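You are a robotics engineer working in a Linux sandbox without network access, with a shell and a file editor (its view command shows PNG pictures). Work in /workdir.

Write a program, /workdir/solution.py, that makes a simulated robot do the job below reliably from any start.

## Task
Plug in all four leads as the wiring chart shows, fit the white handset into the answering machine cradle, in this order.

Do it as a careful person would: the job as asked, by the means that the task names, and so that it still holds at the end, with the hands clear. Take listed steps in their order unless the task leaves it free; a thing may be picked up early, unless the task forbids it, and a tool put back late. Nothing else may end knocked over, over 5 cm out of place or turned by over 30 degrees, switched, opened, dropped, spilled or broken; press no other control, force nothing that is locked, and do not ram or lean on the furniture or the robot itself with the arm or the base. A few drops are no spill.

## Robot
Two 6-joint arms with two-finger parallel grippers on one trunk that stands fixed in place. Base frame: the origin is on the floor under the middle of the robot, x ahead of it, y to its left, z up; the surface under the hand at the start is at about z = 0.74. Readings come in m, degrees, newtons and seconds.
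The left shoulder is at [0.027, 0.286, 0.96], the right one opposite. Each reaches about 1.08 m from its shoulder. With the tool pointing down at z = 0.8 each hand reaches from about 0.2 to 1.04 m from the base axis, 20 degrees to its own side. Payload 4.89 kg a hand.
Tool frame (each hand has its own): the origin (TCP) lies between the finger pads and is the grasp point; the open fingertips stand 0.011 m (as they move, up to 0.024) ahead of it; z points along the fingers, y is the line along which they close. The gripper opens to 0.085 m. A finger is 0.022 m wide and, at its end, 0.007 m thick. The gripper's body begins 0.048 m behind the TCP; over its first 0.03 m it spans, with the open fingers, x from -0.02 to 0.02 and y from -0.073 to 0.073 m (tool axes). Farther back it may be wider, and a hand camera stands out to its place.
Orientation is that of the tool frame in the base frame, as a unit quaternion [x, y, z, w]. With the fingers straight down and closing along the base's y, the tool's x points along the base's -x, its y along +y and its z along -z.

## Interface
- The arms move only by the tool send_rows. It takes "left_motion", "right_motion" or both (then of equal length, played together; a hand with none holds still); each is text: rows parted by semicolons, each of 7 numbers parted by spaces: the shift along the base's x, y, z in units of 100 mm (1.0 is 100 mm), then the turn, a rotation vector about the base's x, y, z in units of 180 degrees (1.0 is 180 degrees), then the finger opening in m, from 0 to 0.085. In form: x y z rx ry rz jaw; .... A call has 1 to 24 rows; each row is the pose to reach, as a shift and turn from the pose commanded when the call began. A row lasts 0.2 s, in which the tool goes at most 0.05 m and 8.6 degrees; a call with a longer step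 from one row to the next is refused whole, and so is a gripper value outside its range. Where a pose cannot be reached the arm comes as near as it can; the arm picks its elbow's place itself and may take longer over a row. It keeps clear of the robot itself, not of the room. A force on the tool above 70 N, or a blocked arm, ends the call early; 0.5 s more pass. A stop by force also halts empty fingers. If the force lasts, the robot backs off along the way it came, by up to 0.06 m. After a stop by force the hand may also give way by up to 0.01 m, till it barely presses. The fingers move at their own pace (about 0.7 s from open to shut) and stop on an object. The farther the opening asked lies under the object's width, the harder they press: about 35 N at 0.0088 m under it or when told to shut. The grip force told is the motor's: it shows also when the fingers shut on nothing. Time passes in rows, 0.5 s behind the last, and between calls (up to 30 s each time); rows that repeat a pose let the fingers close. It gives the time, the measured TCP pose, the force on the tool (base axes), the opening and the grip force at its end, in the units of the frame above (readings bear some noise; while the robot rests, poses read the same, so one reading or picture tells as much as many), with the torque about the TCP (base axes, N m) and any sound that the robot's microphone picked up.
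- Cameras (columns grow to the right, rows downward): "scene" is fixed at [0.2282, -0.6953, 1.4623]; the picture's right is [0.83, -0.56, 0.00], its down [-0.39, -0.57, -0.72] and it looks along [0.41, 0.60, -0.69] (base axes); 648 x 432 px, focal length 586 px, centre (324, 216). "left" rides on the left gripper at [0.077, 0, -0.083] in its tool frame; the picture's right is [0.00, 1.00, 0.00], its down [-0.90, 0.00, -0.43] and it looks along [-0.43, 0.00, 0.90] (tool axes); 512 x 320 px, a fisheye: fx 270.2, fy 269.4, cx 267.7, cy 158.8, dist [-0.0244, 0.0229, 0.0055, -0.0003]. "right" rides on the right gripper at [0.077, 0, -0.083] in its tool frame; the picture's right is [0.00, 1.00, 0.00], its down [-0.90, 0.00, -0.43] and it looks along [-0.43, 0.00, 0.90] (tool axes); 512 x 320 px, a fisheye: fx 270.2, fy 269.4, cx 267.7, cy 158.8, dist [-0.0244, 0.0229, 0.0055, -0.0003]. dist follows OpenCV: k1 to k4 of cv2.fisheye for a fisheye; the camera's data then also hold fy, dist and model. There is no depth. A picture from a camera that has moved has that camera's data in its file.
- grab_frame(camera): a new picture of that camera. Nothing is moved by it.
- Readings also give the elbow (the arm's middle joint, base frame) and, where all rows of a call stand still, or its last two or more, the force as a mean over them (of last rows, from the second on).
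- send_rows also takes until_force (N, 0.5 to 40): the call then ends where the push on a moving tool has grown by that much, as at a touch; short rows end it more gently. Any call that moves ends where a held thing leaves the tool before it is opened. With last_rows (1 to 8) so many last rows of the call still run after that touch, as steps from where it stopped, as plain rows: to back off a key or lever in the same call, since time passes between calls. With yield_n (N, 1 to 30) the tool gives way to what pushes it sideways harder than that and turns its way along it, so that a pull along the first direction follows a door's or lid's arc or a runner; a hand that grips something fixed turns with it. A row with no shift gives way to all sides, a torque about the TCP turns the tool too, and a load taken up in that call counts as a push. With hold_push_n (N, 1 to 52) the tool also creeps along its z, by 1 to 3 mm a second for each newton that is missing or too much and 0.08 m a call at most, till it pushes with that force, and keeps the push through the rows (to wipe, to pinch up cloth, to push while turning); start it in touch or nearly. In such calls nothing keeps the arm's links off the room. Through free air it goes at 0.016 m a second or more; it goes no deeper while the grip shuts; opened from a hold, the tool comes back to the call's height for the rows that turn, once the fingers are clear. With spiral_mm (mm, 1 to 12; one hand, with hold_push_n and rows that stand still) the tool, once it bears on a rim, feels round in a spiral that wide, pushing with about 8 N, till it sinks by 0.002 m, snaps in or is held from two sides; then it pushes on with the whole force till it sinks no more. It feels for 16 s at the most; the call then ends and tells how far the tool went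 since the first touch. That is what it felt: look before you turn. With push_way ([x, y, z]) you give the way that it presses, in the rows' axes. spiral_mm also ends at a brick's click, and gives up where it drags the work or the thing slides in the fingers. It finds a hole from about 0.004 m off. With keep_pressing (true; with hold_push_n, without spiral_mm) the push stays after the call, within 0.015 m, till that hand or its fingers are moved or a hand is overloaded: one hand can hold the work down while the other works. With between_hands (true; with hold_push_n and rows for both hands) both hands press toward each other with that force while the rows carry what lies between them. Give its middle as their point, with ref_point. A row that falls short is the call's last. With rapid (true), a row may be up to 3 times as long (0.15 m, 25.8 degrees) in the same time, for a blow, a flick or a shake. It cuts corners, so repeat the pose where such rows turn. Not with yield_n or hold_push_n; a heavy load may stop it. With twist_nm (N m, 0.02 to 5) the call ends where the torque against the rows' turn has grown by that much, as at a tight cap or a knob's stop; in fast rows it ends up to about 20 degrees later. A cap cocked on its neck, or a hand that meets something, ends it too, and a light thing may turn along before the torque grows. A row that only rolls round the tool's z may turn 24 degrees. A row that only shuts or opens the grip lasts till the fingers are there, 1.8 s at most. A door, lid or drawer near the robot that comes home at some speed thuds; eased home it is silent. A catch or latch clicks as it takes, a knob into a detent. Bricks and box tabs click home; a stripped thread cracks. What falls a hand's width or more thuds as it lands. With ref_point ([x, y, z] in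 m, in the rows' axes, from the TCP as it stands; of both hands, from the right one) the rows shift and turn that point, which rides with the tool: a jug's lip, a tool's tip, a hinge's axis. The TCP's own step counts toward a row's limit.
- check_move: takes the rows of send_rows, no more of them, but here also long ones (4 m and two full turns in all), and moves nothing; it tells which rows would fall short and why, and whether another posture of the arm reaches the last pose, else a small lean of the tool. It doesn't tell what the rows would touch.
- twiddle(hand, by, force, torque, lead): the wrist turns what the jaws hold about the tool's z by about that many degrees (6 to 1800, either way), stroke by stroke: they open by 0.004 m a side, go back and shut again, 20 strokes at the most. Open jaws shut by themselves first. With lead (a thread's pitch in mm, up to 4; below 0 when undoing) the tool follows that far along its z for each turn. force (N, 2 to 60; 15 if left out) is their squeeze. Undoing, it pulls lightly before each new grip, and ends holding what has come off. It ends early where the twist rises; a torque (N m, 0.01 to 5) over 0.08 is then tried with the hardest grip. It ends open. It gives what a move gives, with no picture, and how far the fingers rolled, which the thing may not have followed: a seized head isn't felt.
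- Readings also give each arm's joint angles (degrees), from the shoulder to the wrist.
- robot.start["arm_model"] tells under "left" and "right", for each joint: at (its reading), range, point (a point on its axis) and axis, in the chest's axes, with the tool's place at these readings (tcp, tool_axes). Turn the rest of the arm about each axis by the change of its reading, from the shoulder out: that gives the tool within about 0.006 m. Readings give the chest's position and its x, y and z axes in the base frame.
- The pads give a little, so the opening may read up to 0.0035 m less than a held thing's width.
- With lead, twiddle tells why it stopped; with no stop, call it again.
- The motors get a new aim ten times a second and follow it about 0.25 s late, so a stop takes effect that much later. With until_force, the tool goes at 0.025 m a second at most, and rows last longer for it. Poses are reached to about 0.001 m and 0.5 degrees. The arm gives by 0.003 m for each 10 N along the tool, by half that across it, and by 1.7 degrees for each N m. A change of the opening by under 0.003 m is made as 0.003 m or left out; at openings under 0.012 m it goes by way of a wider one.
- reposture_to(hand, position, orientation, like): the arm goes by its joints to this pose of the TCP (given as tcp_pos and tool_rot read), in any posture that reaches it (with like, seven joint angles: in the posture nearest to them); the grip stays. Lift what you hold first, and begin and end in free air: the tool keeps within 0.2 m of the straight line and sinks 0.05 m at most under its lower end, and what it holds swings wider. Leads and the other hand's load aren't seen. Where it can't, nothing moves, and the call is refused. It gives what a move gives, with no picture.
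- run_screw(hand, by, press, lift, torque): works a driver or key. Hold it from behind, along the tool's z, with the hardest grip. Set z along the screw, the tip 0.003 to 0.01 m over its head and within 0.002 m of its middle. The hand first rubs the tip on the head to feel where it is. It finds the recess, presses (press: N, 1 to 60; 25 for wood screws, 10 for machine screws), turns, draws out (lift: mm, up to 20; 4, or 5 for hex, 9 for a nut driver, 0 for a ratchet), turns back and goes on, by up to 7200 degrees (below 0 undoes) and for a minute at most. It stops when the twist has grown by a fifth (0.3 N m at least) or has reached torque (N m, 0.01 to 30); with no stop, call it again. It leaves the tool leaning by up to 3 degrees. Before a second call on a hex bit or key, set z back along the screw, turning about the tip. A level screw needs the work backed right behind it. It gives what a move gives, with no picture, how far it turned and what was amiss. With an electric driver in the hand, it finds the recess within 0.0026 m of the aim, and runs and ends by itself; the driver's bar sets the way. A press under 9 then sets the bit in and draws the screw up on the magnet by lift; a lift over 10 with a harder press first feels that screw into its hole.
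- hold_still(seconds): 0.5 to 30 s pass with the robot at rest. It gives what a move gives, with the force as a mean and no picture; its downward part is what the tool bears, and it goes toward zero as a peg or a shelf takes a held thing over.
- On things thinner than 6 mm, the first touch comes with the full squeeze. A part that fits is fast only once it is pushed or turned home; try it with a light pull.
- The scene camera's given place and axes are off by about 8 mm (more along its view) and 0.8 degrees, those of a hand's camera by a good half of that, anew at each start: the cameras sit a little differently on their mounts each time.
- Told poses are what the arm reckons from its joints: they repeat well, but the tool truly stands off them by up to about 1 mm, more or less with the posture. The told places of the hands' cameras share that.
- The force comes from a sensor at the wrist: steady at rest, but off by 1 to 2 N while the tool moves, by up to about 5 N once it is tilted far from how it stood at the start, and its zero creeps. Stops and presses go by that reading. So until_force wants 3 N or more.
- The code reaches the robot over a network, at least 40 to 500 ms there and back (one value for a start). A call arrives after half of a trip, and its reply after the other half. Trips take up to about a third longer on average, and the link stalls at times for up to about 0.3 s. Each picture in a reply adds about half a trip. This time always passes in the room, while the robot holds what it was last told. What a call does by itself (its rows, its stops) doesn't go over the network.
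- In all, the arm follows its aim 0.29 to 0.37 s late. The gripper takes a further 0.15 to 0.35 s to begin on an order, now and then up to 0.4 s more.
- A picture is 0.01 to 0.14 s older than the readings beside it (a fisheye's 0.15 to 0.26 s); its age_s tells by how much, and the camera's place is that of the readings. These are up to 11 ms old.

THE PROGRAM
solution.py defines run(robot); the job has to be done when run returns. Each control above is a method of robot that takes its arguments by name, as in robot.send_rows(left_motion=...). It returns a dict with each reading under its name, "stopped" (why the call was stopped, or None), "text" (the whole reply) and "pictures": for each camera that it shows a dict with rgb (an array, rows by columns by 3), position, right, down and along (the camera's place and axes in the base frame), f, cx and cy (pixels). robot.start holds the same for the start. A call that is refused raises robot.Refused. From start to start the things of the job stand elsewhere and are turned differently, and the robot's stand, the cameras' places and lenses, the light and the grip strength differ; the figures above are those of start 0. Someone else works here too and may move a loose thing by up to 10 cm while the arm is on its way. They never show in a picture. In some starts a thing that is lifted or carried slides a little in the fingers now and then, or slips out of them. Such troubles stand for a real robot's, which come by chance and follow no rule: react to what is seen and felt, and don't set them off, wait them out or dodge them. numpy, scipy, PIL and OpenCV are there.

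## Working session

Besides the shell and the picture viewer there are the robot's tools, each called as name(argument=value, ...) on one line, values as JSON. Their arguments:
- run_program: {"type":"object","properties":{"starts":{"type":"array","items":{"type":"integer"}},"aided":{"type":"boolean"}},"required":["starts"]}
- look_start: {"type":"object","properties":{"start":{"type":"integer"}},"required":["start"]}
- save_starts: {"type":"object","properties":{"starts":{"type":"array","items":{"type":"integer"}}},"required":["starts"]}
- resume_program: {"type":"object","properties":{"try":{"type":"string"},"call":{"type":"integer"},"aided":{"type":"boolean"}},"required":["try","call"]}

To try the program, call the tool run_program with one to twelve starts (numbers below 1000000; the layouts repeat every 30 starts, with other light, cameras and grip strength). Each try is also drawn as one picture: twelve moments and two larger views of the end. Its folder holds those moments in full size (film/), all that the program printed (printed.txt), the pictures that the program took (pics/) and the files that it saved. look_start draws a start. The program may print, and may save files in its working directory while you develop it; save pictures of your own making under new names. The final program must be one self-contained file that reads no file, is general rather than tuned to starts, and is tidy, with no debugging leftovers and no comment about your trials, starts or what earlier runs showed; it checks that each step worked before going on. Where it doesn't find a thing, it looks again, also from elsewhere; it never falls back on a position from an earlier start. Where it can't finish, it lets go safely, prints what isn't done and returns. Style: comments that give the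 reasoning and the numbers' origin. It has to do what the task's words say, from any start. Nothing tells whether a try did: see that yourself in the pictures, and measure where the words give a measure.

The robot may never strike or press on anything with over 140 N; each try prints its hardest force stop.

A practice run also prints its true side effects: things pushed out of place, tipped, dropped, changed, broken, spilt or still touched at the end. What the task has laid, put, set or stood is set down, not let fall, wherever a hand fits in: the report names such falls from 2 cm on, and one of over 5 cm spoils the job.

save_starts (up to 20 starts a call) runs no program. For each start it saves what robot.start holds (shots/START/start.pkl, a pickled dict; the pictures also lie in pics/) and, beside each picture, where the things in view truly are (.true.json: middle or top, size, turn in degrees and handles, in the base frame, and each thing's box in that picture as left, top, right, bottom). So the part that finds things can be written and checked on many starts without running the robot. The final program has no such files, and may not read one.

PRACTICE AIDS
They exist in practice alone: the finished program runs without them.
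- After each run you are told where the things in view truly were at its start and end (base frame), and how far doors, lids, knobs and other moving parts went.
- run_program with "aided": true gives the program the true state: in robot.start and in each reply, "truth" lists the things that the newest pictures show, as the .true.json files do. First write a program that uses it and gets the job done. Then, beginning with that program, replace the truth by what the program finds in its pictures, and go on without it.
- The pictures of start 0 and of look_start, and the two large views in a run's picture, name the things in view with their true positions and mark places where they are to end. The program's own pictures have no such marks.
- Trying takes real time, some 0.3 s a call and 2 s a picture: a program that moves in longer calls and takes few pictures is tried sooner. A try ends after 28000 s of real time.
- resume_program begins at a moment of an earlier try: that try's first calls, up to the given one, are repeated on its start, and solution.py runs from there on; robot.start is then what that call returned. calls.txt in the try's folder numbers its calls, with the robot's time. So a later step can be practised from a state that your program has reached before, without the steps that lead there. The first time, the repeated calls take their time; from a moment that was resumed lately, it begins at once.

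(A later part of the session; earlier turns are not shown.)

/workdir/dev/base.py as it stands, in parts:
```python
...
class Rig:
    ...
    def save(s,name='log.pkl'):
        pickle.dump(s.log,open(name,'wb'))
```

```bash
cd /workdir; for d in runs/03[123]_*; do echo -n "$d $(wc -l < $d/calls.txt) "; cat $d/printed.txt | tr '\n' '|'; echo; done; python3 - <<'E'
import glob
from PIL import Image, ImageDraw
ds=sorted(glob.glob('runs/03[123]_*'))
im=Image.open(sorted(glob.glob(ds[0]+'/film/*'))[-1]); print(im.size)
E
sed -n 640,1149p solution.py
```

```text
runs/031_start1020 278 All leads and the handset are in.|
runs/031_start1321 279 All leads and the handset are in.|
runs/031_start1622 298 All leads and the handset are in.|
runs/031_start1923 292 All leads and the handset are in.|
runs/031_start2224 283 All leads and the handset are in.|
runs/031_start2525 278 All leads and the handset are in.|
runs/031_start2826 279 All leads and the handset are in.|
runs/031_start3127 281 All leads and the handset are in.|
runs/031_start3428 279 All leads and the handset are in.|
runs/031_start3729 279 All leads and the handset are in.|
runs/031_start4030 279 All leads and the handset are in.|
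runs/031_start4331 278 All leads and the handset are in.|
runs/032_start4632 277 All leads and the handset are in.|
runs/032_start4933 325 All leads and the handset are in.|
runs/032_start5234 275 All leads and the handset are in.|
runs/032_start5535 280 All leads and the handset are in.|
runs/032_start5836 279 All leads and the handset are in.|
runs/032_start6137 310 All leads and the handset are in.|
runs/032_start6438 276 All leads and the handset are in.|
runs/032_start6739 279 All leads and the handset are in.|
runs/032_start7040 281 All leads and the handset are in.|
runs/033_start7341 283 All leads and the handset are in.|
runs/033_start7642 277 All leads and the handset are in.|
runs/033_start7943 278 All leads and the handset are in.|
runs/033_start8244 278 All leads and the handset are in.|
runs/033_start8545 281 All leads and the handset are in.|
runs/033_start8846 281 All leads and the handset are in.|
runs/033_start9147 276 All leads and the handset are in.|
runs/033_start9448 280 All leads and the handset are in.|
runs/033_start9749 289 All leads and the handset are in.|
(640, 400)

    def calibrate(self, hand, y):
        """See the sockets round y from poses that differ in distance and in all three angles."""
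        self.use(hand)
        views = []
        for back in 0, 0.03, -0.03:
            for dx, dy, z, *angles in ((-0.20, 0.03, 0.95, 0, 35, 15),
                                       (-0.10, 0.10, TRAVEL, -35, 20, 0),
                                       (-0.13, 0, TRAVEL, 0, 20, 0),
                                       (-0.10, -0.10, TRAVEL, 35, 20, 0),
                                       (-0.04, 0, TRAVEL, 0, 8, 0),
                                       (-0.08, -0.03, 1.0, 0, 10, -15)):
                hand.travel([*(self.board[:2] + [dx - back, y + dy]), z, *angles])
                views.append(hand.look())
            hand.squeeze()
            views.append(hand.look())
            # The seam is taken on the fingers' near side, 11 mm from the TCP.
            found = adjust(views, hand.place + hand.axes @ [0.011, 0, 0], self.board)
            if found is not None:
                hand.mount, hand.board = found
                self.board = hand.board
                return
        raise Unfinished("the sockets can't be made out")

    def empty_sockets(self, names):
        """Those of the named sockets that show their opening; one look covers half the board."""
        empty = set()
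        for y in 0.26, -0.11:
            half = [name for name in names if abs(SOCKETS[name][0] - y) < 0.15]
            if half:
                pose = [*(self.board[:2] + [-0.12, y]), 0.95, 0, 15, 0]
                hand = self.nearest_hand(pose)
                hand.travel(pose)
                view = hand.look()
                empty |= {name for name in half if view.socket(hand.board, name, 0.003) is not None}
        return empty

    # The leads

    def wire_up(self):
        """Connect what is still loose. True if no socket is left empty."""
        self.connect(GREY)
        if not self.plugged & {*GREEN.sockets, *TWELVE_VOLT.sockets}:
            self.make_room_for_green()
        self.connect(GREEN)
        # The 12 V lead only just spans its sockets, across two other cords, so it goes last;
        # and it waits for the 6 V lead, whose loose plug could pass for one of its own.
        if self.connect(SIX_VOLT):
            self.connect(TWELVE_VOLT)
        self.plugged -= self.empty_sockets(self.plugged)
        return len(self.plugged) == len(SOCKETS)

    def make_room_for_green(self):
        """The 12 V lead lies before PHONE: draw its right plug back, lest green pins it down."""
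        for _ in range(3):
            plugs = self.loose_plugs(TWELVE_VOLT, 2)
            if not plugs or plugs[-1].centre[0] < self.board[0] - 0.2:
                return
            spot = [-0.225, max(0.19, plugs[-1].centre[1] - self.board[1]), -20]
            grip = self.grasp_plug(plugs[-1], self.board + [*spot[:2], 0])
            if grip and self.lay_plug(grip, spot):
                return

    def connect(self, lead):
        """Plug in whichever ends of a lead are out, each try from a fresh look. True if done."""
        for attempt in range(9):
            sockets = [name for name in lead.sockets if name not in self.plugged]
            if not sockets:
                break
            plugs = self.loose_plugs(lead, len(sockets))
            if len(plugs) < len(sockets):
                # A plug that isn't on the table may hang half way in its socket.
                empty = self.empty_sockets(sockets)
                if hanging := [name for name in sockets if name not in empty]:
                    self.press_home(lead, hanging[0])
                    continue
            if not plugs:
                break
            plug, socket, via = self.next_end(lead, plugs, sockets)
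            grip = self.grasp_plug(plug, socket_place(self.board, socket))
            if grip is None:
                continue
            # A detour that keeps snagging is cut short. At a height of 0.83 the plug passes 1 cm
            # over the cords that are plugged in.
            if not (grip.true and (self.carry_plug(grip, via, 0.80) or attempt > 1)
                    and self.carry_plug(grip, [(-0.058, SOCKETS[socket][0], 0)], 0.83)
                    and self.insert(grip, socket)):
                self.lay_plug(grip, self.free_spot(lead, grip))
        return self.plugged >= set(lead.sockets)

    def next_end(self, lead, plugs, sockets):
        """Which plug goes to which socket next, and by way of which (x, y, yaw) from the board."""
        if lead is TWELVE_VOLT and lead.sockets[1] in sockets:
            # Drawn along the table's near edge, the cord trails clear of the other cords and
            # leaves its second plug in the open.
            plug = min(plugs, key=lambda plug: plug.centre[:2].sum())
            return plug, lead.sockets[1], [(-0.24, y, -45) for y in (0.1, -0.22)
                                           if y + 0.12 < plug.centre[1] - self.board[1]]
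        if len(sockets) == 1:
            return plugs[0], sockets[0], []
        if lead is SIX_VOLT and (len(plugs) < 2 or plugs[0].centre[1] > self.board[1] - 0.035):
            # Its left end may be threaded through the green loop. Drawing the other end a whole
            # lead's length (0.37) away from there pulls it out.
            return plugs[-1], sockets[1], [(-0.26, -0.33, -70)]
        # First the end that moves away from the other, so that its cord doesn't bury that one.
        left, right = [socket_place(self.board, name)[1] for name in sockets]
        first = 0 if left - plugs[-1].centre[1] > plugs[0].centre[1] - right else -1
        return plugs[first], sockets[first], []

    def lying_plugs(self, view, shape, low, high, most):
        """The plugs that a view shows between two corners, leaving out those in sockets."""
        # A plug whose tip touches a face has its middle 21 mm before it, or 13 mm if it lies
        # askew. That near, a poor fit is the back of a plug in a socket.
        face = self.board[0]
        plugs = view.find(shape, low, [min(high[0], face - 0.013), *high[1:]], most)
        return [plug for plug in plugs if plug.centre[0] < face - 0.021 or plug.score > 0.85]

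    def loose_plugs(self, lead, count):
        """Up to count plugs of a lead that lie on the table, from left to right."""
        # The black leads differ only in length: while both are loose, their places tell them
        # apart. Right of y = -0.42 there is nothing but the handset.
        rightmost, leftmost = -0.42, 0.72
        if lead is SIX_VOLT:
            leftmost = 0.12
        elif lead is TWELVE_VOLT and not self.plugged >= set(SIX_VOLT.sockets):
            rightmost = 0.03

        def own(least):
            plugs = [plug for plug in seen if plug.score > least + 0.25 * any(
                np.linalg.norm(plug.centre - place) < 0.012 for place in self.mistaken)]
            plugs.sort(key=lambda plug: -plug.centre[1])
            return plugs[-count:] if lead is SIX_VOLT else plugs[:count]

        seen = []
        # From 0.15 m before the board the camera sees the strip in front of it clear of the
        # fingers, and well enough to 0.25 m on each side. From nearer it sees behind cords.
        for x, dy in ((-0.15, 0), (-0.15, -0.2), (-0.22, 0), (-0.15, 0.2), (-0.06, 0.08),
                      (-0.06, -0.08)):
            y = lead.home + dy
            pose = [*(self.board[:2] + [x, y]), 1.0, 0, 0, 0]
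            hand = self.nearest_hand(pose)
            hand.travel(pose)
            view = hand.look()
            if (x, dy) == (-0.15, 0):
                self.overview = view
            seen = distinct(seen + self.lying_plugs(
                view, PLUGS[lead.colour], self.board + [-0.30, max(y - 0.25, rightmost), 0],
                self.board + [0, min(y + 0.25, leftmost), 0], 6))
            # A plug in the open scores over 0.75; bends and crossings of cords stay under 0.7.
            if len(own(0.72)) == count:
                break
        # One with a cord across it scores less; the close look before the grasp will tell.
        return max((own(least) for least in np.arange(0.72, 0.5, -0.02)), key=len)

    def grasp_yaw(self, plug):
        """The hand's yaw for a plug, and the half turn, if any, by which it takes it backward."""
        # Below the devices' tops the hand reaches 58 mm sideways and its camera 120 mm back.
        yaws = np.radians(np.arange(MOST_YAW + 1))
        ahead = np.maximum(0.058 * np.sin(yaws) + 0.008, 0.03 * np.sin(yaws) - 0.12 * np.cos(yaws))
        most = max(np.sum(ahead < self.board[0] - plug.centre[0]) - 1, 0)
        twist = min(0, -180, 180, key=lambda twist: max(abs(plug.yaw + twist) - most, 0))
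        return np.clip(plug.yaw + twist, -most, most), twist

    def look_again(self, plug):
        """The plug as the hand sees it now, or None if it isn't there."""
        plugs = self.lying_plugs(self.hand.look(), plug.shape,
                                 plug.centre - 0.03, plug.centre + 0.03, 3)
        return plugs[0] if plugs and plugs[0].score > 0.6 else None

    def grasp_plug(self, plug, goal):
        """Take a plug off the table with the arm that suits it and its goal. None if missed."""
        yaw, _ = self.grasp_yaw(plug)
        above = [*(plug.centre + 0.03 * heading(yaw))[:2], TRAVEL, yaw, 10, 0]
        hand = self.nearest_hand(above, [*goal[:2], 0.85, 0, LEAN, 0])
        hand.travel(above, PLUG_JAW)
        expected, plug = plug.centre, self.look_again(plug)  # from above: right along its axis
        if plug is None:
            self.mistaken.append(expected)
            return None
        yaw, twist = self.grasp_yaw(plug)
        skew = abs(plug.yaw + twist - yaw)  # a plug taken askew turns into line as the jaws shut
        jaw = PLUG_JAW + 0.03 * np.sin(np.radians(skew))
        tcp = np.r_[(plug.centre - BEHIND * heading(yaw) * (twist == 0))[:2], TABLE + TIP_HEIGHT]
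        way_in = tool_axes(yaw, LEAN, 0)[:, 2]
        start = tcp - 0.065 * way_in
        hand.go([*start[:2], TRAVEL, yaw, LEAN, 0], jaw=jaw)
        if not hand.go(start, step=0.02, rest=1, until_force=8):
            return None
        # From in line with the fingers: right sideways. The two looks differ along the plug if
        # it rides on a cord, by 0.6 of its rise, and by far more if it has been moved.
        near = self.look_again(plug)
        along, aside, _ = (near.centre - plug.centre) @ turn(yaw) if near else np.zeros(3)
        if np.hypot(along, aside) > 0.015:
            return None
        tcp += aside * heading(yaw + 90)
        hand.go(tcp - 0.065 * way_in)
        if hand.go(tcp - 0.003 * way_in, step=0.005, until_force=4):
            hand.sink(tcp[2] - 0.004)
        rise = hand.place[2] - tcp[2]  # a cord under a finger makes 3 mm, another plug 13
        hand.shift(0.0015 * UP)  # lest the fingers, which advance as they shut, rub on the table
        if rise > 0.016 or not hand.squeeze():
            hand.withdraw(PLUG_JAW)
            return None
        looks_agree = bool(near) and abs(along) < 0.0045 and abs(wrap(near.yaw - plug.yaw)) < 20
        true = (looks_agree and twist == 0 and skew < 10 and rise < 0.0025
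                and abs(hand.reading("finger_gap") - width(plug.shape)) < 0.0018)
        return Grip(twist, hand.place[2] - plug.centre[2], true)

    def carry_plug(self, grip, spots, height):
        """Carry the plug over (x, y, yaw) from the board. False if it snagged or got away."""
        hand = self.hand
        way = [[*(hand.board[:2] + [x, y]), height, np.clip(yaw + grip.twist, -110, 110), LEAN, 0]
               for x, y, yaw in spots]
        # A dragged cord pulls with a few newtons; more means it is caught or at its end.
        return hand.go([*hand.aim[:2], height], *way, step=0.02, until_force=12) and hand.holding

    def free_spot(self, lead, grip):
        """An (x, y, yaw) from the board for the held plug: near by, but off every cord."""
        nearest = -100 if grip.twist else -60  # mm; a hand turned round needs room for its camera
        grid = box(range(-280, -20, 2), range(-400, 560, 2), [2]).reshape(130, -1, 3)
        cords = np.max([self.overview.sample(self.overview.tone(colour), self.board + grid)
                        for colour in PLUGS], 0)
        room = 0.002 * cv2.distanceTransform((cords < 0.3).astype(np.uint8), cv2.DIST_L2, 3)
        room = cv2.erode(room, np.ones((17, 1)))  # all along the plug
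        # The cord is sure to reach any place toward the middle between its sockets.
        middle = [-0.08, np.mean([SOCKETS[name][0] for name in lead.sockets]), 0]
        cost = (np.linalg.norm(self.board + grid - [*self.hand.place[:2], TABLE], axis=-1)
                + 0.7 * np.linalg.norm(grid - middle, axis=-1)
                + 10 * np.maximum(0.028 - room, 0) + (grid[..., 0] > nearest / 1000))
        return *grid.reshape(-1, 3)[cost.argmin(), :2], 0

    def lay_plug(self, grip, spot):
        """Lay the plug at an (x, y, yaw) from the board, or where it snags. False if it is lost."""
        hand = self.hand
        if hand.holding:
            self.carry_plug(grip, [spot], max(hand.aim[2], 0.795))
        held = hand.holding
        if held:
            hand.sink(TABLE + TIP_HEIGHT - 0.004)
            hand.shift(0.001 * UP)
        hand.withdraw(PLUG_JAW + 0.004)
        return held

    def insert(self, grip, socket):
        """Bring the held plug before its socket, sight that between the fingers, and push."""
        hand = self.hand
        # Heights count from the table that the fingers have touched: that is surer than a look.
        # The heel is the back of the plug's body, 26 mm from the face once it is home.
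        heel = socket_place(np.r_[hand.board[:2], TABLE], socket) - [0.026, 0, 0]
        from_heel = np.array([0.013 - BEHIND, 0, grip.height])
        hand.go(heel + from_heel - [0.032, 0, 0], step=0.02, rest=1)
        seen = hand.look().socket(hand.board, socket, 0.003, rim=0.001)
        if seen is not None:
            heel[1] = seen[1]

        def line_up(pitch):
            """Stand clear before the socket, for a plug pitched so. Gives the TCP's place home."""
            home = heel + turn(0, -pitch) @ from_heel
            hand.go([home[0] - 0.018, *hand.aim[1:3]],
                    [*(home - [0.018, 0, 0]), 0, LEAN - pitch, 0], step=0.01)
            return home

        # Its cord may have pitched the plug about its heel, mostly nose up, and force on the face
        # would twist it further. So light pushes first feel for the pitch at which the tip goes
        # 2 mm past the face. 5 degrees move the tip by 3 mm, and the opening catches 4.
        short = {}  # of home, at each pitch
        for pitch in 0, 5, -5, 10, 15:
            home = line_up(pitch)
            if not hand.holding:
                return False
            if self.press(home, 8):
                return self.leave_plugged(socket)
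            short[pitch] = home[0] - hand.place[0]
            best = min(short, key=short.get)
            if short[best] < max(TIP_LENGTH[SOCKETS[socket][1]], *short.values()) - 0.002:
                return self.push(socket, home if best == pitch else line_up(best))
        return self.push(socket, line_up(0))  # a tight socket may just need more than 8 N

    def press(self, home, force):
        """Aim past home by what the arm and the pads give under a force. True at a snap."""
        self.hand.go(home + [0.008 + 0.0005 * force, 0, 0], step=0.004, until_force=force)
        return "snap" in self.hand.reply["text"]

    def push(self, socket, home):
        """Push the plug in, hardest only if it is nearly there, or else back it out again."""
        hand = self.hand
        if self.press(home, 30) or (hand.place[0] > home[0] - 0.005 and self.press(home, 40)):
            return self.leave_plugged(socket)
        hand.go(home - [0.035, 0, 0], step=0.01)
        return False

    def leave_plugged(self, socket):
        hand = self.hand
        self.press(hand.aim[:3], 15)  # a light latch takes up to 2 mm before the plug is fully in
        hand.go(jaw=PLUG_JAW + 0.004, rest=2)
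        hand.shift([-0.012, 0, 0.05], step=0.01, until_force=8)
        self.plugged.add(socket)
        return True

    def press_home(self, lead, socket):
        """Take hold of a plug that hangs in its socket and push it on, or else lay it down."""
        home = socket_place(self.board, socket) + [HOME, 0, 0.019]
        above = [*(home + [-0.022, 0, 0.06]), 0, LEAN, 0]
        hand = self.nearest_hand(above)
        hand.travel(above, PLUG_JAW)
        hand.go(home - [0.006, 0, 0], step=0.005, until_force=4)
        if not (hand.squeeze() and self.push(socket, home - [0.003, 0, 0])):
            grip = Grip(0, 0.019, False)
            self.lay_plug(grip, self.free_spot(lead, grip))

    # The handset

    def spot_handset(self, place):
        """The likeliest handset in a look from above a place, or None."""
        hand = self.use(self.right)
        hand.travel([place[0] + 0.055, place[1], 1.0, 0, 0, 0])  # the camera rides 77 mm behind
        view = hand.look()
        finds = [thing for shape in (STANDING, FLAT, ON_EDGE)
                 for thing in view.find(shape, place - 0.22, place + 0.22, 2)]
        return max((thing for thing in finds if thing.score > 0.5),
                   key=lambda thing: thing.score, default=None)

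    def find_handset(self):
        """Seen from aside a standing handset can pass for a lying one: two looks have to agree."""
        # The camera sees from 5 cm behind such a place to some 20 cm ahead and aside. Close to
        # the devices, a handset shows against the bare table only from right above.
        lookouts = [(x, y) for y in (-0.42, -0.15, 0.12) for x in (-0.12, -0.02, -0.25)]
        lookouts.insert(2, (0.07, -0.42))  # beside the board
        for place in [self.handset_place] + [self.board + [x, y, 0] for x, y in lookouts]:
            last = self.spot_handset(place)
            for _ in range(3):
                handset = last and self.spot_handset(last.centre)
                if (handset and handset.shape is last.shape
                        and np.linalg.norm(handset.centre - last.centre) < 0.006):
                    return handset
                last = handset
        return None

    def ready_handset(self, clear_of):
        """Have the handset stand right of y = clear_of, keypad to the robot, and return it."""
        hand = self.right
        for _ in range(8):
            handset = self.find_handset()
            if handset is None:
                return None
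            if handset.shape is not STANDING:
                self.stand_up(handset)
                continue
            self.handset_place = handset.centre
            # Face its nearer broad side: if that shows no display, the other one has it.
            yaw = (handset.yaw + 90) % 180 - 90
            hand.travel([*(handset.centre - 0.025 * heading(yaw))[:2], TRAVEL, yaw, 25, 0])
            view = hand.look()
            if view.shows_display(handset.centre, turn(yaw, roll=180)):
                self.lay_over(handset._replace(yaw=yaw))
            elif not view.shows_display(handset.centre, turn(yaw)):
                self.park(handset._replace(yaw=wrap(yaw + 180)))
            elif abs(yaw) > 50 or handset.centre[1] - self.board[1] > clear_of:
                self.park(handset._replace(yaw=yaw))
            else:
                return handset._replace(yaw=yaw)
        return None

    def grasp_handset(self, handset, pose, span):
        """Come down on the handset to a pose and shut on a span of it. False if that fails."""
        hand = self.right
        # First see that it is still there: from straight above, where its lit top stands out.
        hand.travel([*(handset.centre + 0.055 * heading(pose[3]))[:2], 0.94, pose[3], 0, 0])
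        view = hand.look()
        now = view.fit(view.tone("white"), handset)
        if now.score < 0.25 or np.linalg.norm(now.centre - handset.centre) > 0.008:
            return False
        jaw = min(span + 0.026, OPEN)
        hand.go([*pose[:2], TRAVEL, *pose[3:]], jaw=jaw)
        if not hand.go(pose, step=0.01, until_force=4):
            hand.shift(0.004 * UP)  # a finger is on a cord or a ledge, and advances as it shuts
        # From 12 mm too high the fingertips still reach the middle of a handset that lies flat;
        # one that lies tilted on a cord spans up to its diagonal, 8 mm more.
        if (hand.place[2] < pose[2] + 0.012 and hand.squeeze()
                and -0.004 < hand.reading("finger_gap") - span < 0.008):
            return True
        hand.go(jaw=jaw, rest=2)
        return False

    def move_handset(self, handset, pose, span, *way):
        """Grasp the handset, carry it along a way, and set it down, early if a cord holds it."""
        if not self.grasp_handset(handset, pose, span):
            return False
        arrived = self.right.go(*way, step=0.03, until_force=25) and self.right.holding
        self.set_down()
        return arrived

    def set_down(self):
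        hand = self.right
        if hand.holding:
            hand.sink(TABLE + 0.01)
            self.handset_place = hand.place
        hand.go(jaw=OPEN, rest=2)

    def park(self, handset):
        """Stand the handset at its parking place with the keypad to the robot."""
        # Grip the pair of sides that keeps the wrist within a quarter turn before and after.
        quarters = min(range(-2, 3), key=lambda k: max(abs(handset.yaw - 90 * k), abs(90 * k)))
        x, y, _ = handset.centre
        pose = [x, y, 0.870, handset.yaw - 90 * quarters, 0, 0]  # the pads just below its top
        # Lifted by 2 cm it passes over plugs, but has to go round the board.
        clear = min(x, self.board[0] - 0.07) if y - self.board[1] > -0.35 else x
        self.move_handset(handset, pose, 0.028 if quarters % 2 else 0.048, [x, y, 0.89],
                          [clear, y, 0.89], [*(self.board + PARKING)[:2], 0.89, -90 * quarters])

    def stand_up(self, handset):
        """Lay a fallen handset along y in the open, then raise it by its top end."""
        hand, span = self.right, width(handset.shape)
        x, y, z = handset.centre
        yaw = (handset.yaw + 90) % 180 - 90
        hand.travel([x, y, TRAVEL, yaw, 0, 0])
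        view = hand.look()
        # Its top is the end with the display or, if that is hidden, the end that fell outward.
        top = max(yaw, yaw + 180, key=lambda top: (
            view.shows_display(handset.centre, turn(top, -90)),
            heading(top) @ (handset.centre - self.handset_place)))
        low = max(z, TABLE + 0.023)  # the fingertips stay off the table
        side, clearing = np.copysign(90, yaw), self.board + CLEARING
        if not self.move_handset(handset, [x, y, low, yaw, 0, 0], span, [x, y, 0.83],
                                 [clearing[0], y, 0.83], [*clearing[:2], 0.83, side],
                                 [*clearing[:2], low + 0.02]):
            return
        top = wrap(top + side - yaw)
        laid = handset._replace(centre=np.r_[clearing[:2], z], yaw=top)
        # A quarter turn of the hand, from leaning back to leaning forward, brings it upright.
        x, y, _ = clearing + 0.055 * heading(top)
        self.move_handset(laid, [x, y, low, top, -50, 0], span, [x, y, 0.915],
                          [*(self.board + PARKING)[:2], 0.915, 0, 40])

    def lay_over(self, handset):
        """Lay a handset that stands on its head on its back, where its display tells its ends."""
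        x, y, _ = handset.centre - 0.009 * heading(handset.yaw)
        over = self.board + CLEARING + 0.055 * heading(90)
        self.move_handset(handset, [x, y, 0.870, handset.yaw, 40, 0], 0.048, [x, y, 0.915],
                          [*over[:2], 0.915, 90, -50], [*over[:2], 0.79])

    def cradle(self, handset):
        """Carry the standing handset to the cradle and seat it. True if it stays there."""
        hand = self.right
        # With the hand leaning by 25 degrees its camera sees the whole keypad.
        pose = [*(handset.centre - 0.005 * heading(handset.yaw))[:2], 0.872, handset.yaw, 25, 0]
        if not self.grasp_handset(handset, pose, 0.048):
            return False
        # The fingers have centred it. From here on its keys tell how it slides between them.
        aside = heading(hand.pose[3] + 90)
        centre = handset.centre + aside * ((hand.place - handset.centre) @ aside)
        reference = hand.look(), centre, turn(hand.pose[3])
        held = (centre - hand.place) @ hand.axes, hand.axes.T @ reference[2]
        floor = hand.board + CRADLE_FLOOR

        def locate():
            """The middle of the handset's foot and its pitch, or None if it isn't recognised."""
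            centre, axes, match = hand.look().follow_front(
                reference, hand.place + hand.axes @ held[0], hand.axes @ held[1])
            foot = centre - STANDING.height * axes[:, 2]
            return (foot, np.degrees(np.arcsin(axes[2, 0]))) if match > 0.75 else None

        def steer(goal):
            """Bring the foot to a goal with the handset upright. False if that can't be seen."""
            for _ in range(4):
                if not (seen := hand.holding and locate()):
                    return False
                foot, pitch = seen
                if np.abs(foot - goal)[[0, 2]].max() < 0.0012 and abs(pitch) < 1.5:
                    break
                x, _, z = goal + turn(0, -pitch) @ (hand.place - foot)
                hand.go([x, goal[1], z, 0, hand.pose[4] - pitch, 0], step=0.02, rest=1)
            return True

        def seated():
            seen = locate()
            return bool(seen) and np.abs(seen[0] - floor).max() < 0.005 and abs(seen[1]) < 6

        hover = floor + (CRADLE_DEPTH + 0.018) * UP
        height = pose[2] - TABLE + hover[2]
        hand.go([*pose[:2], height], [self.board[0] - 0.06, floor[1], height, 0, 25, 0],
                step=0.03, rest=1)
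        for nudge in 0, 0.002, -0.002:
            if not steer(hover + [nudge, 0, 0]):
                break
            hand.sink(hand.aim[2] - 0.055)
            hand.shift(-0.02 * UP, step=0.004, until_force=15)  # home against the contacts
            if seated():
                hand.go(jaw=OPEN, rest=2)
                stays = seated()
                hand.shift([-0.04, 0, 0.07])
                return stays
            hand.shift(0.03 * UP, step=0.01, rest=1)
        if hand.holding:  # back to the table, for a fresh grip
            goal = self.board + PARKING
            hand.go([*hand.aim[:2], height + 0.02], [*goal[:2], height + 0.02], [*goal[:2], 0.92])
        self.set_down()
        return False


def run(robot):
    job = Job(robot)
    try:
        job.work()
    except (Unfinished, robot.Refused) as reason:
        print(f"Stopped: {reason}")
    for hand in job.left, job.right:
        job.retire(hand)
    undone = job.left_undone()
    print("Not done: " + "; ".join(undone) if undone else "All leads and the handset are in.")
```

```bash
cd /workdir; python3 - <<'E'
import glob
from PIL import Image, ImageDraw
ds=sorted(glob.glob('runs/03[123]_*'))
W,H=400,260
for k in range(3):
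    sheet=Image.new('RGB',(4*W,3*H))
    for i,d in enumerate(ds[10*k:10*k+10]):
        im=Image.open(sorted(glob.glob(d+'/film/*'))[-1]).crop((130,0,530,260))
        ImageDraw.Draw(im).text((3,3),d[5:],fill='red')
        sheet.paste(im,((i%4)*W,(i//4)*H))
    sheet.save(f'dev/ends_{k}.png')
E
for s in 032_start4933 032_start6137 031_start1622 031_start1923 033_start9749 033_start8846; do echo $s; awk '{c=$4; if(c=="send_rows")printf "."; else if(c=="grab_frame") printf "[%s]",$1; else printf "<%s>",c} END{print ""}' runs/$s/calls.txt; done
```

```text
032_start4933
..[3].[5].[7].[9].[11].[13].[15].[17]..[20].[22].[24].[26].[28].[30].[32].[34].[36].[38].[40].......[48].[50].[52]..[55].[57]..[60]..........[71].[73]..[76]........[85].......[93].[95]..[98]........[107].......[115].[117]..[120]...........[132].[134]..[137]........[146].......[154].[156]..[159]........[168]........[177].[179]..[182]........[191].........[201].[203]..[206]........[215]........[224]..[227]..[230]........[239]........[248].[250]..[253]........[262].......[270]..[273].[275].[277].[279].[281]...[285].[287]...[291].[293].[295]..[298]..[301].[303].[305].[307].[309]...[313].[315].[317]..[320].[322]...
032_start6137
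..[3].[5].[7].[9].[11].[13].[15].[17]..[20].[22].[24].[26].[28].[30].[32].[34].[36].[38].[40].......[48].[50].[52]..[55].[57]..[60]........[69].......[77].[79]..[82]........[91].......[99].[101]..[104]...........[116].[118]..[121]........[130].......[138].[140]..[143]........[152]...........[164].[166]..[169]........[178].......[186].[188]..[191]........[200]........[209]..[212]..[215]........[224]........[233].[235]..[238]........[247].......[255]..[258].[260].[262].[264].[266]...[270].[272]...[276].[278].[280]..[283]..[286].[288].[290].[292].[294]...[298].[300].[302]..[305].[307]...
031_start1622
..[3].[5].[7].[9].[11].[13].[15].[17]..[20].[22].[24].[26].[28].[30].[32].[34].[36].[38].[40]........[49].[51].[53]..[56].[58]..[61]..........[72].[74]..[77]........[86].......[94].[96]..[99]........[108]..........[119].[121]..[124]...........[136].[138]..[141]........[150].......[158].[160]..[163]........[172]........[181].[183]..[186]........[195].......[203].[205]..[208]........[217]........[226]..[229]..[232]........[241]........[250].[252]..[255]........[264]......[271]..[274].[276].[278].[280].[282]...[286].[288].[290]..[293].[295]...
031_start1923
..[3].[5].[7].[9].[11].[13].[15].[17]..[20].[22].[24].[26].[28].[30].[32].[34].[36].[38].[40].......[48].[50].[52]..[55].[57]..[60]........[69]......[76].[78]..[81]........[90].......[98].[100]..[103]...........[115].[117]..[120]..........[131].[133]..[136]........[145]......[152].[154]..[157]........[166]........[175].[177]..[180]........[189].......[197].[199]..[202]........[211]........[220].[222]..[225].........[235].......[243].[245]..[248]........[257].......[265].[267]..[270].[272].[274].[276]...[280].[282].[284]..[287].[289]...
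033_start9749
..[3].[5].[7].[9].[11].[13].[15].[17]..[20].[22].[24].[26].[28].[30].[32].[34].[36].[38].[40].[42].[44].[46].[48].[50].[52].......[60].[62].[64]..[67].[69]..[72]........[81].......[89].[91]..[94]........[103].......[111].[113]..[116]............[129].[131]..[134]........[143].......[151].[153]..[156]........[165].......[173].[175]..[178]........[187].......[195].[197]..[200]........[209].......[217].[219]..[222]........[231].......[239].[241]..[244]........[253]........[262]..[265].[267].[269].[271].[273]...[277].[279].[281]..[284].[286]...
033_start8846
..[3].[5].[7].[9].[11].[13].[15].[17]..[20].[22].[24].[26].[28].[30].[32].[34].[36].[38].[40].[42].......[50].[52].[54]..[57].[59]..[62]........[71].......[79].[81]..[84]........[93].......[101].[103]..[106]...........[118].[120]..[123]........[132].......[140].[142]..[145]........[154].......[162].[164]..[167]........[176].......[184].[186]..[189]........[198]........[207]..[210]..[213].........[223]........[232].[234]..[237]........[246].......[254]..[257].[259].[261].[263].[265]...[269].[271].[273]..[276].[278]...
```

View /workdir/dev/ends_0.png

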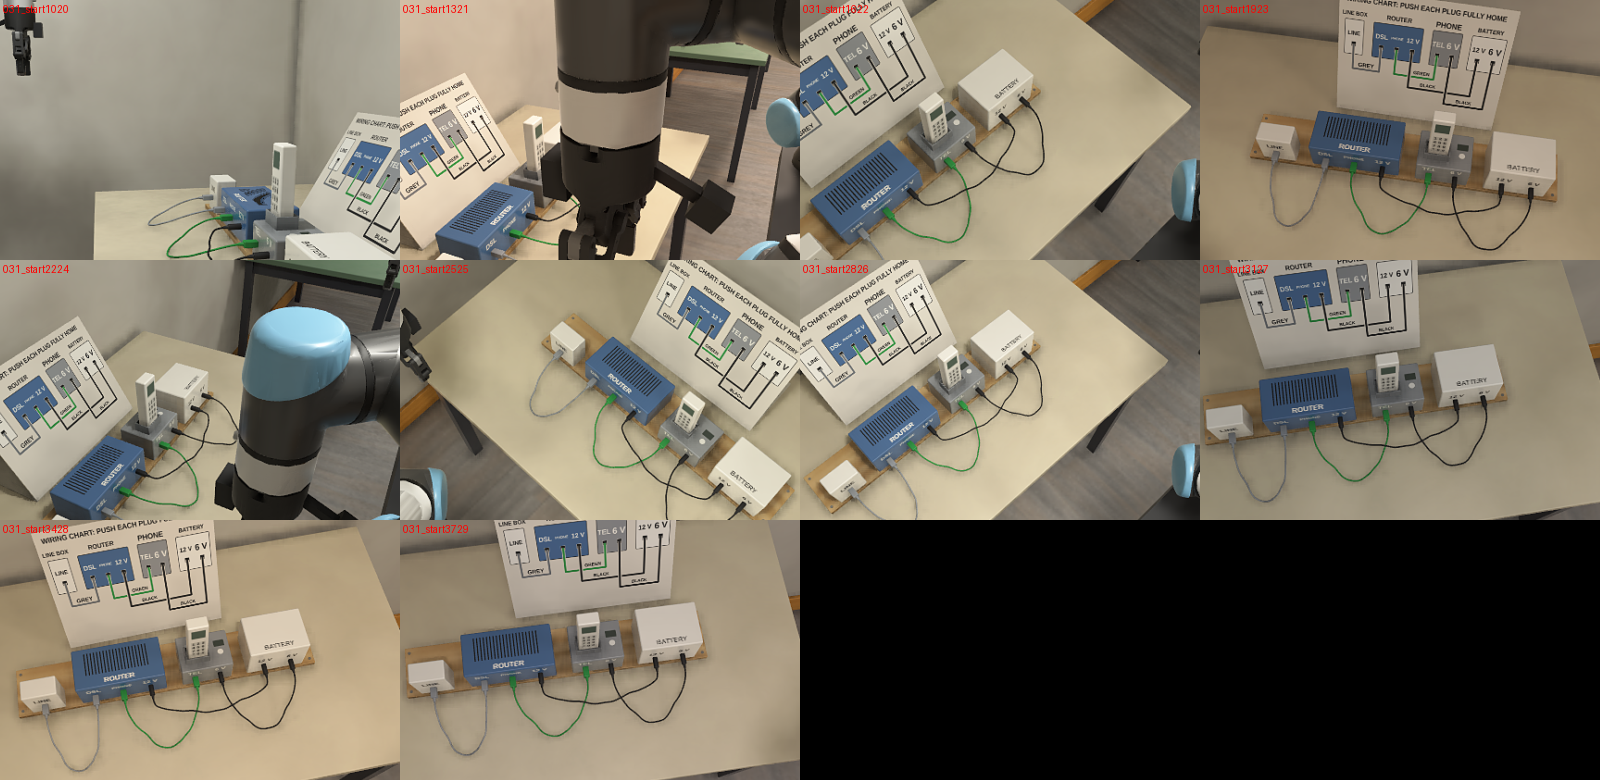

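View /workdir/dev/ends_1.png

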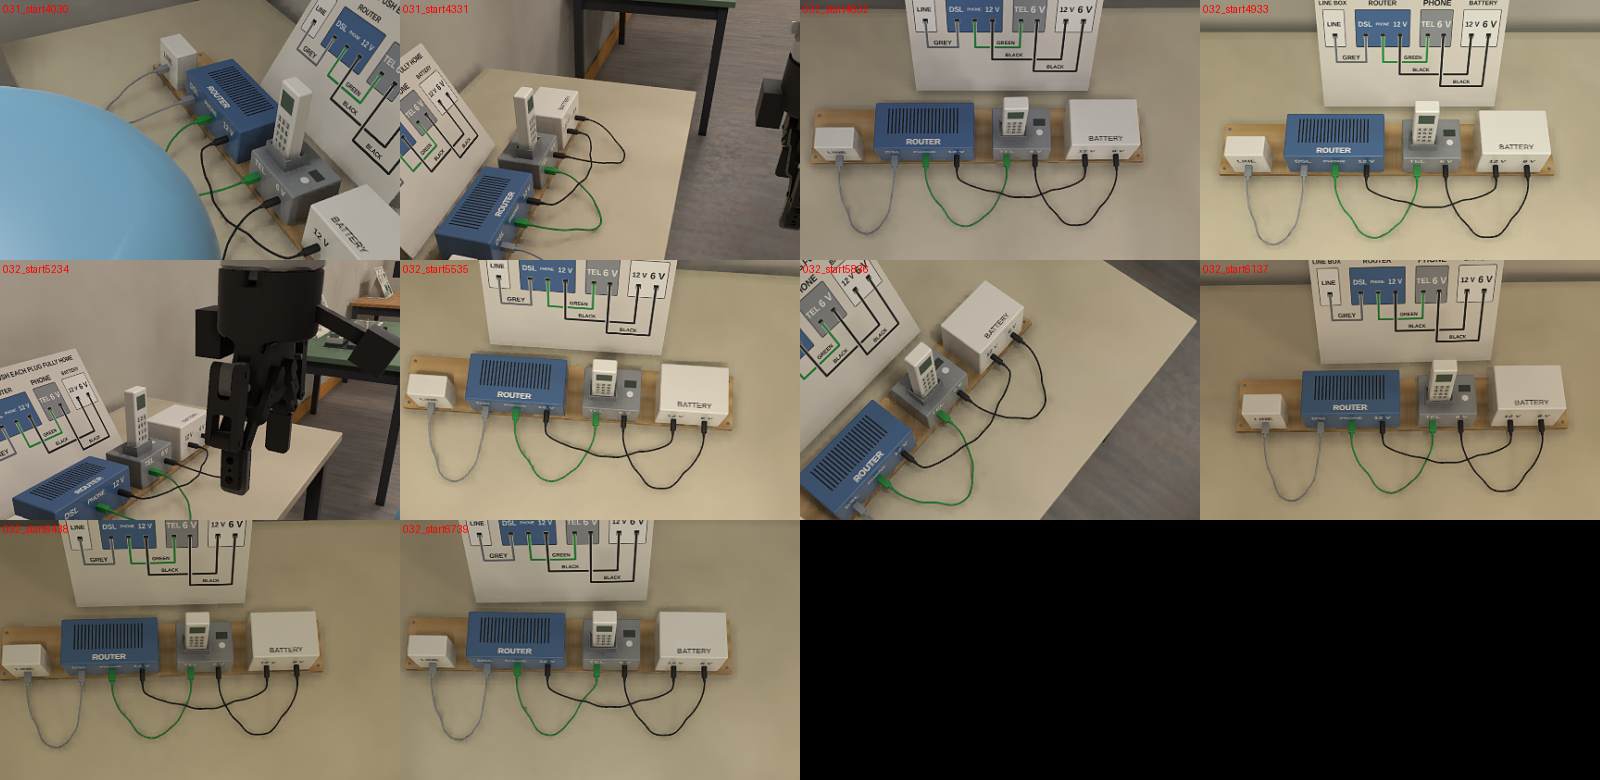

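View /workdir/dev/ends_2.png

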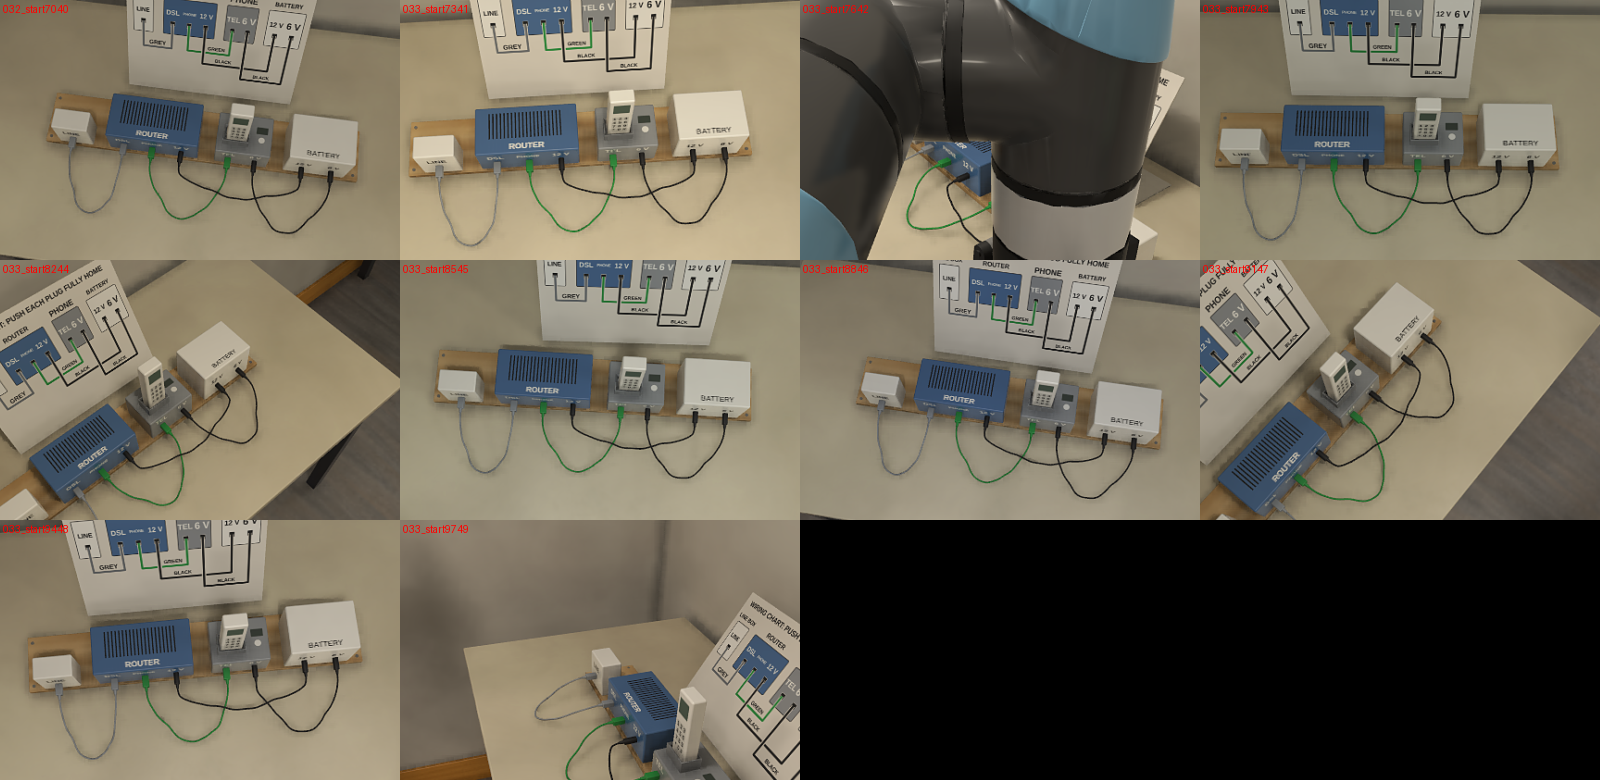

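```bash
cd /workdir; python3 - <<'E'
import glob,os
from PIL import Image, ImageDraw
for name,lo in (('032_start4933',280),('032_start6137',265)):
    fs=[f for f in sorted(glob.glob(f'runs/{name}/pics/*.png')) if int(os.path.basename(f)[:3])>=lo]
    W,H=400,250
    n=len(fs); rows=(n+3)//4
    sheet=Image.new('RGB',(4*W,rows*H))
    for i,f in enumerate(fs):
        im=Image.open(f).resize((W,H))
        ImageDraw.Draw(im).text((3,3),os.path.basename(f),fill='red')
        sheet.paste(im,((i%4)*W,(i//4)*H))
    sheet.save(f'dev/cr_{name}.png')
E
sed -n 500,640p solution.py; sed -n 280,325p runs/032_start4933/calls.txt
```

```text
                         self.jaw] for row in rows]
        motion = "; ".join(" ".join(f"{value:.5f}" for value in row) for row in numbers)
        self.reply = self.robot.send_rows(**{f"{self.side}_motion": motion}, **limits)
        cut_short = bool(self.reply["stopped"]) or "out of reach" in self.reply["text"]
        # Rows count from the commanded pose, which isn't told. A stop leaves it where the tool
        # got to along the way; else readings scatter round it by 0.5 mm and are only averaged in.
        error = self.pose - rows[-1]
        if cut_short:
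            trust = np.ptp([self.aim, *rows], axis=0) > 1e-6
        else:
            trust = 0.25 * (np.linalg.norm(self.reading("ft_force")) < 3)
        astray = np.abs(error) > [0.002, 0.002, 0.002, 1.5, 1.5, 1.5]
        self.aim = rows[-1] + error * np.where(astray, 1, trust)
        return not cut_short

    def shift(self, offset, **options):
        return self.go(self.aim[:3] + offset, **options)

    def travel(self, pose, jaw=OPEN):
        """Take the empty hand to a pose, over the top of everything, and let it settle."""
        x, y, z = self.aim[:3]
        over = [*pose[:2], max(pose[2], TRAVEL), *pose[3:]]
        self.go([x, y, max(z, TRAVEL)], over, pose, jaw=jaw, rest=1)

    def sink(self, height):
        """Feel down to a height; 4 N lies just over the sensor's error. True at a touch."""
        return not self.go([*self.aim[:2], height], step=0.004, until_force=4)

    def rise(self):
        """Feel the way up from among the cords. False where one has caught on a finger."""
        return self.go([*self.aim[:2], TRAVEL], step=0.02, until_force=10)

    def withdraw(self, jaw):
        """Let go and rise; to shed a cord that catches, go back down and step aside."""
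        self.go(jaw=jaw, rest=2)
        low = self.aim[:3]
        for dx, dy in (-0.04, 0), (0, 0.04), (0, -0.04), (0, 0):
            if self.rise():
                return
            self.go(low, low + [dx, dy, 0.003], jaw=jaw + 0.02, step=0.01, until_force=8)
        raise Unfinished("a cord is caught on the fingers")

    def squeeze(self):
        self.go(jaw=0, rest=2)
        return self.holding

    def look(self):
        # Boxes in mm round each finger and the linkage; the tips advance as they shut.
        gap = self.reading("finger_gap")
        inner, tip = gap * 500 - 2, 27 - 13 * (gap / OPEN) ** 2
        parts = [box((-13, 13), (side * inner, side * (inner + 19)), (-30, tip))
                 for side in (1, -1)] + [box((-24, 24), (-85, 85), (-80, -24))]
        picture = self.robot.grab_frame(camera=self.side)["pictures"][self.side]
        return View(picture, self.mount, [self.place + part @ self.axes.T for part in parts],
                    self.board)


# ------------------------------------------------------------------------------------- the job

# Plugs are held with the hand leaning, so that its body stays clear of the devices, and 7 mm
# behind their middle, so that the fingers stop short of the face when the plug is home.
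LEAN = 15
BEHIND = 0.007
HOME = -0.013 - BEHIND  # the TCP's x from the board by then
TIP_LENGTH = {"square": 0.012, "round": 0.0095}  # how far short of home a plug meets the face
PLUG_JAW = 0.024  # 4.5 mm to spare on each side, yet narrow enough to miss a cord alongside
TIP_HEIGHT = 0.026  # of the TCP over the table when fingers so set touch it
MOST_YAW = 120  # the last joint ends at 175 degrees and the arm's own bearing takes up to 50

# Where the handset waits, from the board: beyond the reach of the cords and the hand at work.
PARKING = np.array([-0.12, -0.46, 0.0])
CLEARING = np.array([-0.20, -0.42, 0.0])  # where there is room for it to lie along y

# twist: the hand's yaw less the plug's; height: the TCP's over the plug's middle;
# true: whether the plug sits well enough in the fingers to hit a socket.
Grip = namedtuple("Grip", "twist height true")


class Job:
    def __init__(self, robot):
        self.left, self.right = Hand(robot, "left"), Hand(robot, "right")
        self.hand = None  # the one at work; the other waits beside the table
        self.board = None
        self.overview = None  # the last look over the leads
        self.mistaken = []  # places where a close look showed no plug after all
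        self.plugged = set()
        self.handset_place = None
        self.cradled = False

    def work(self):
        self.find_board()
        self.calibrate(self.right, -0.10)
        self.handset_place = self.board + [-0.22, -0.33, 0]
        for attempt in range(6):
            self.ready_handset(clear_of=-0.43)
            # The leads are checked each time: a handset that got away may have struck a plug.
            # Only if they still seem unfinished after three rounds does the handset go in anyway.
            if self.wire_up() or attempt >= 2:
                handset = self.ready_handset(clear_of=-0.33)
                self.cradled = handset is not None and self.cradle(handset)
            if self.cradled:
                return

    def left_undone(self):
        return ([f"no plug is home in {name}" for name in SOCKETS if name not in self.plugged]
                + ["the handset is not in its cradle"] * (not self.cradled))

    def use(self, hand):
        if hand is not self.hand:
            self.retire(self.right if hand is self.left else self.left)
            self.hand = hand
        return hand

    def retire(self, hand):
        """Out of the other arm's way; a hand that still holds something first sets it down."""
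        if hand.holding:
            hand.sink(TABLE)
            hand.go(jaw=min(hand.reading("finger_gap") + 0.015, OPEN), rest=2)
        if hand.aim[2] > 0.85 or hand.rise():
            hand.go([*hand.aim[:2], max(hand.aim[2], 1.0)],
                    [0.33, 0.48 * hand.leftward, 1.1, 0, 0, 0])

    def nearest_hand(self, *poses):
        """Use the arm that has to stretch less; it takes 5 cm to be worth a change of arms."""
        return self.use(min(self.left, self.right, key=lambda hand: (
            max(hand.stretch(pose) for pose in poses) - 0.05 * (hand is self.hand))))

    # The board

    def find_board(self):
        """Find the blue router from high up, then the sockets from near by."""
        hand = self.use(self.left)
        for x, y in (0.62, 0.2), (0.52, 0.1), (0.72, 0.3), (0.65, -0.05), (0.55, 0.4):
            hand.travel([x, y, 1.08, 0, 30, 0])
            for router in hand.look().find(ROUTER, (0.45, -0.4, 0), (1.15, 0.7, 0), 1):
                if router.score > 0.5:
                    self.board = router.centre - ROUTER_MIDDLE
                    self.calibrate(hand, 0.24)
                    return
        raise Unfinished("the router is nowhere to be seen")

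280 552.9 s send_rows
281 552.9 s grab_frame
282 554.6 s send_rows
283 557.7 s send_rows
284 560.1 s send_rows
285 560.2 s grab_frame
286 561.7 s send_rows
287 561.8 s grab_frame
288 564.2 s send_rows
289 566.3 s send_rows
290 568.4 s send_rows
291 568.5 s grab_frame
292 570.6 s send_rows
293 570.7 s grab_frame
294 573.2 s send_rows
295 573.4 s grab_frame
296 575.9 s send_rows
297 579.3 s send_rows
298 579.4 s grab_frame
299 582.6 s send_rows
300 586.1 s send_rows
301 586.2 s grab_frame
302 589.2 s send_rows
303 589.3 s grab_frame
304 591.4 s send_rows
305 591.5 s grab_frame
306 594.1 s send_rows
307 594.2 s grab_frame
308 596.4 s send_rows
309 596.5 s grab_frame
310 598.2 s send_rows
311 601.2 s send_rows
312 603.6 s send_rows
313 603.7 s grab_frame
314 608.9 s send_rows
315 609.0 s grab_frame
316 611.9 s send_rows
317 612.0 s grab_frame
318 616.1 s send_rows
319 617.7 s send_rows
320 617.8 s grab_frame
321 620.4 s send_rows
322 620.5 s grab_frame
323 622.6 s send_rows
324 623.7 s send_rows
325 627.4 s send_rows
```

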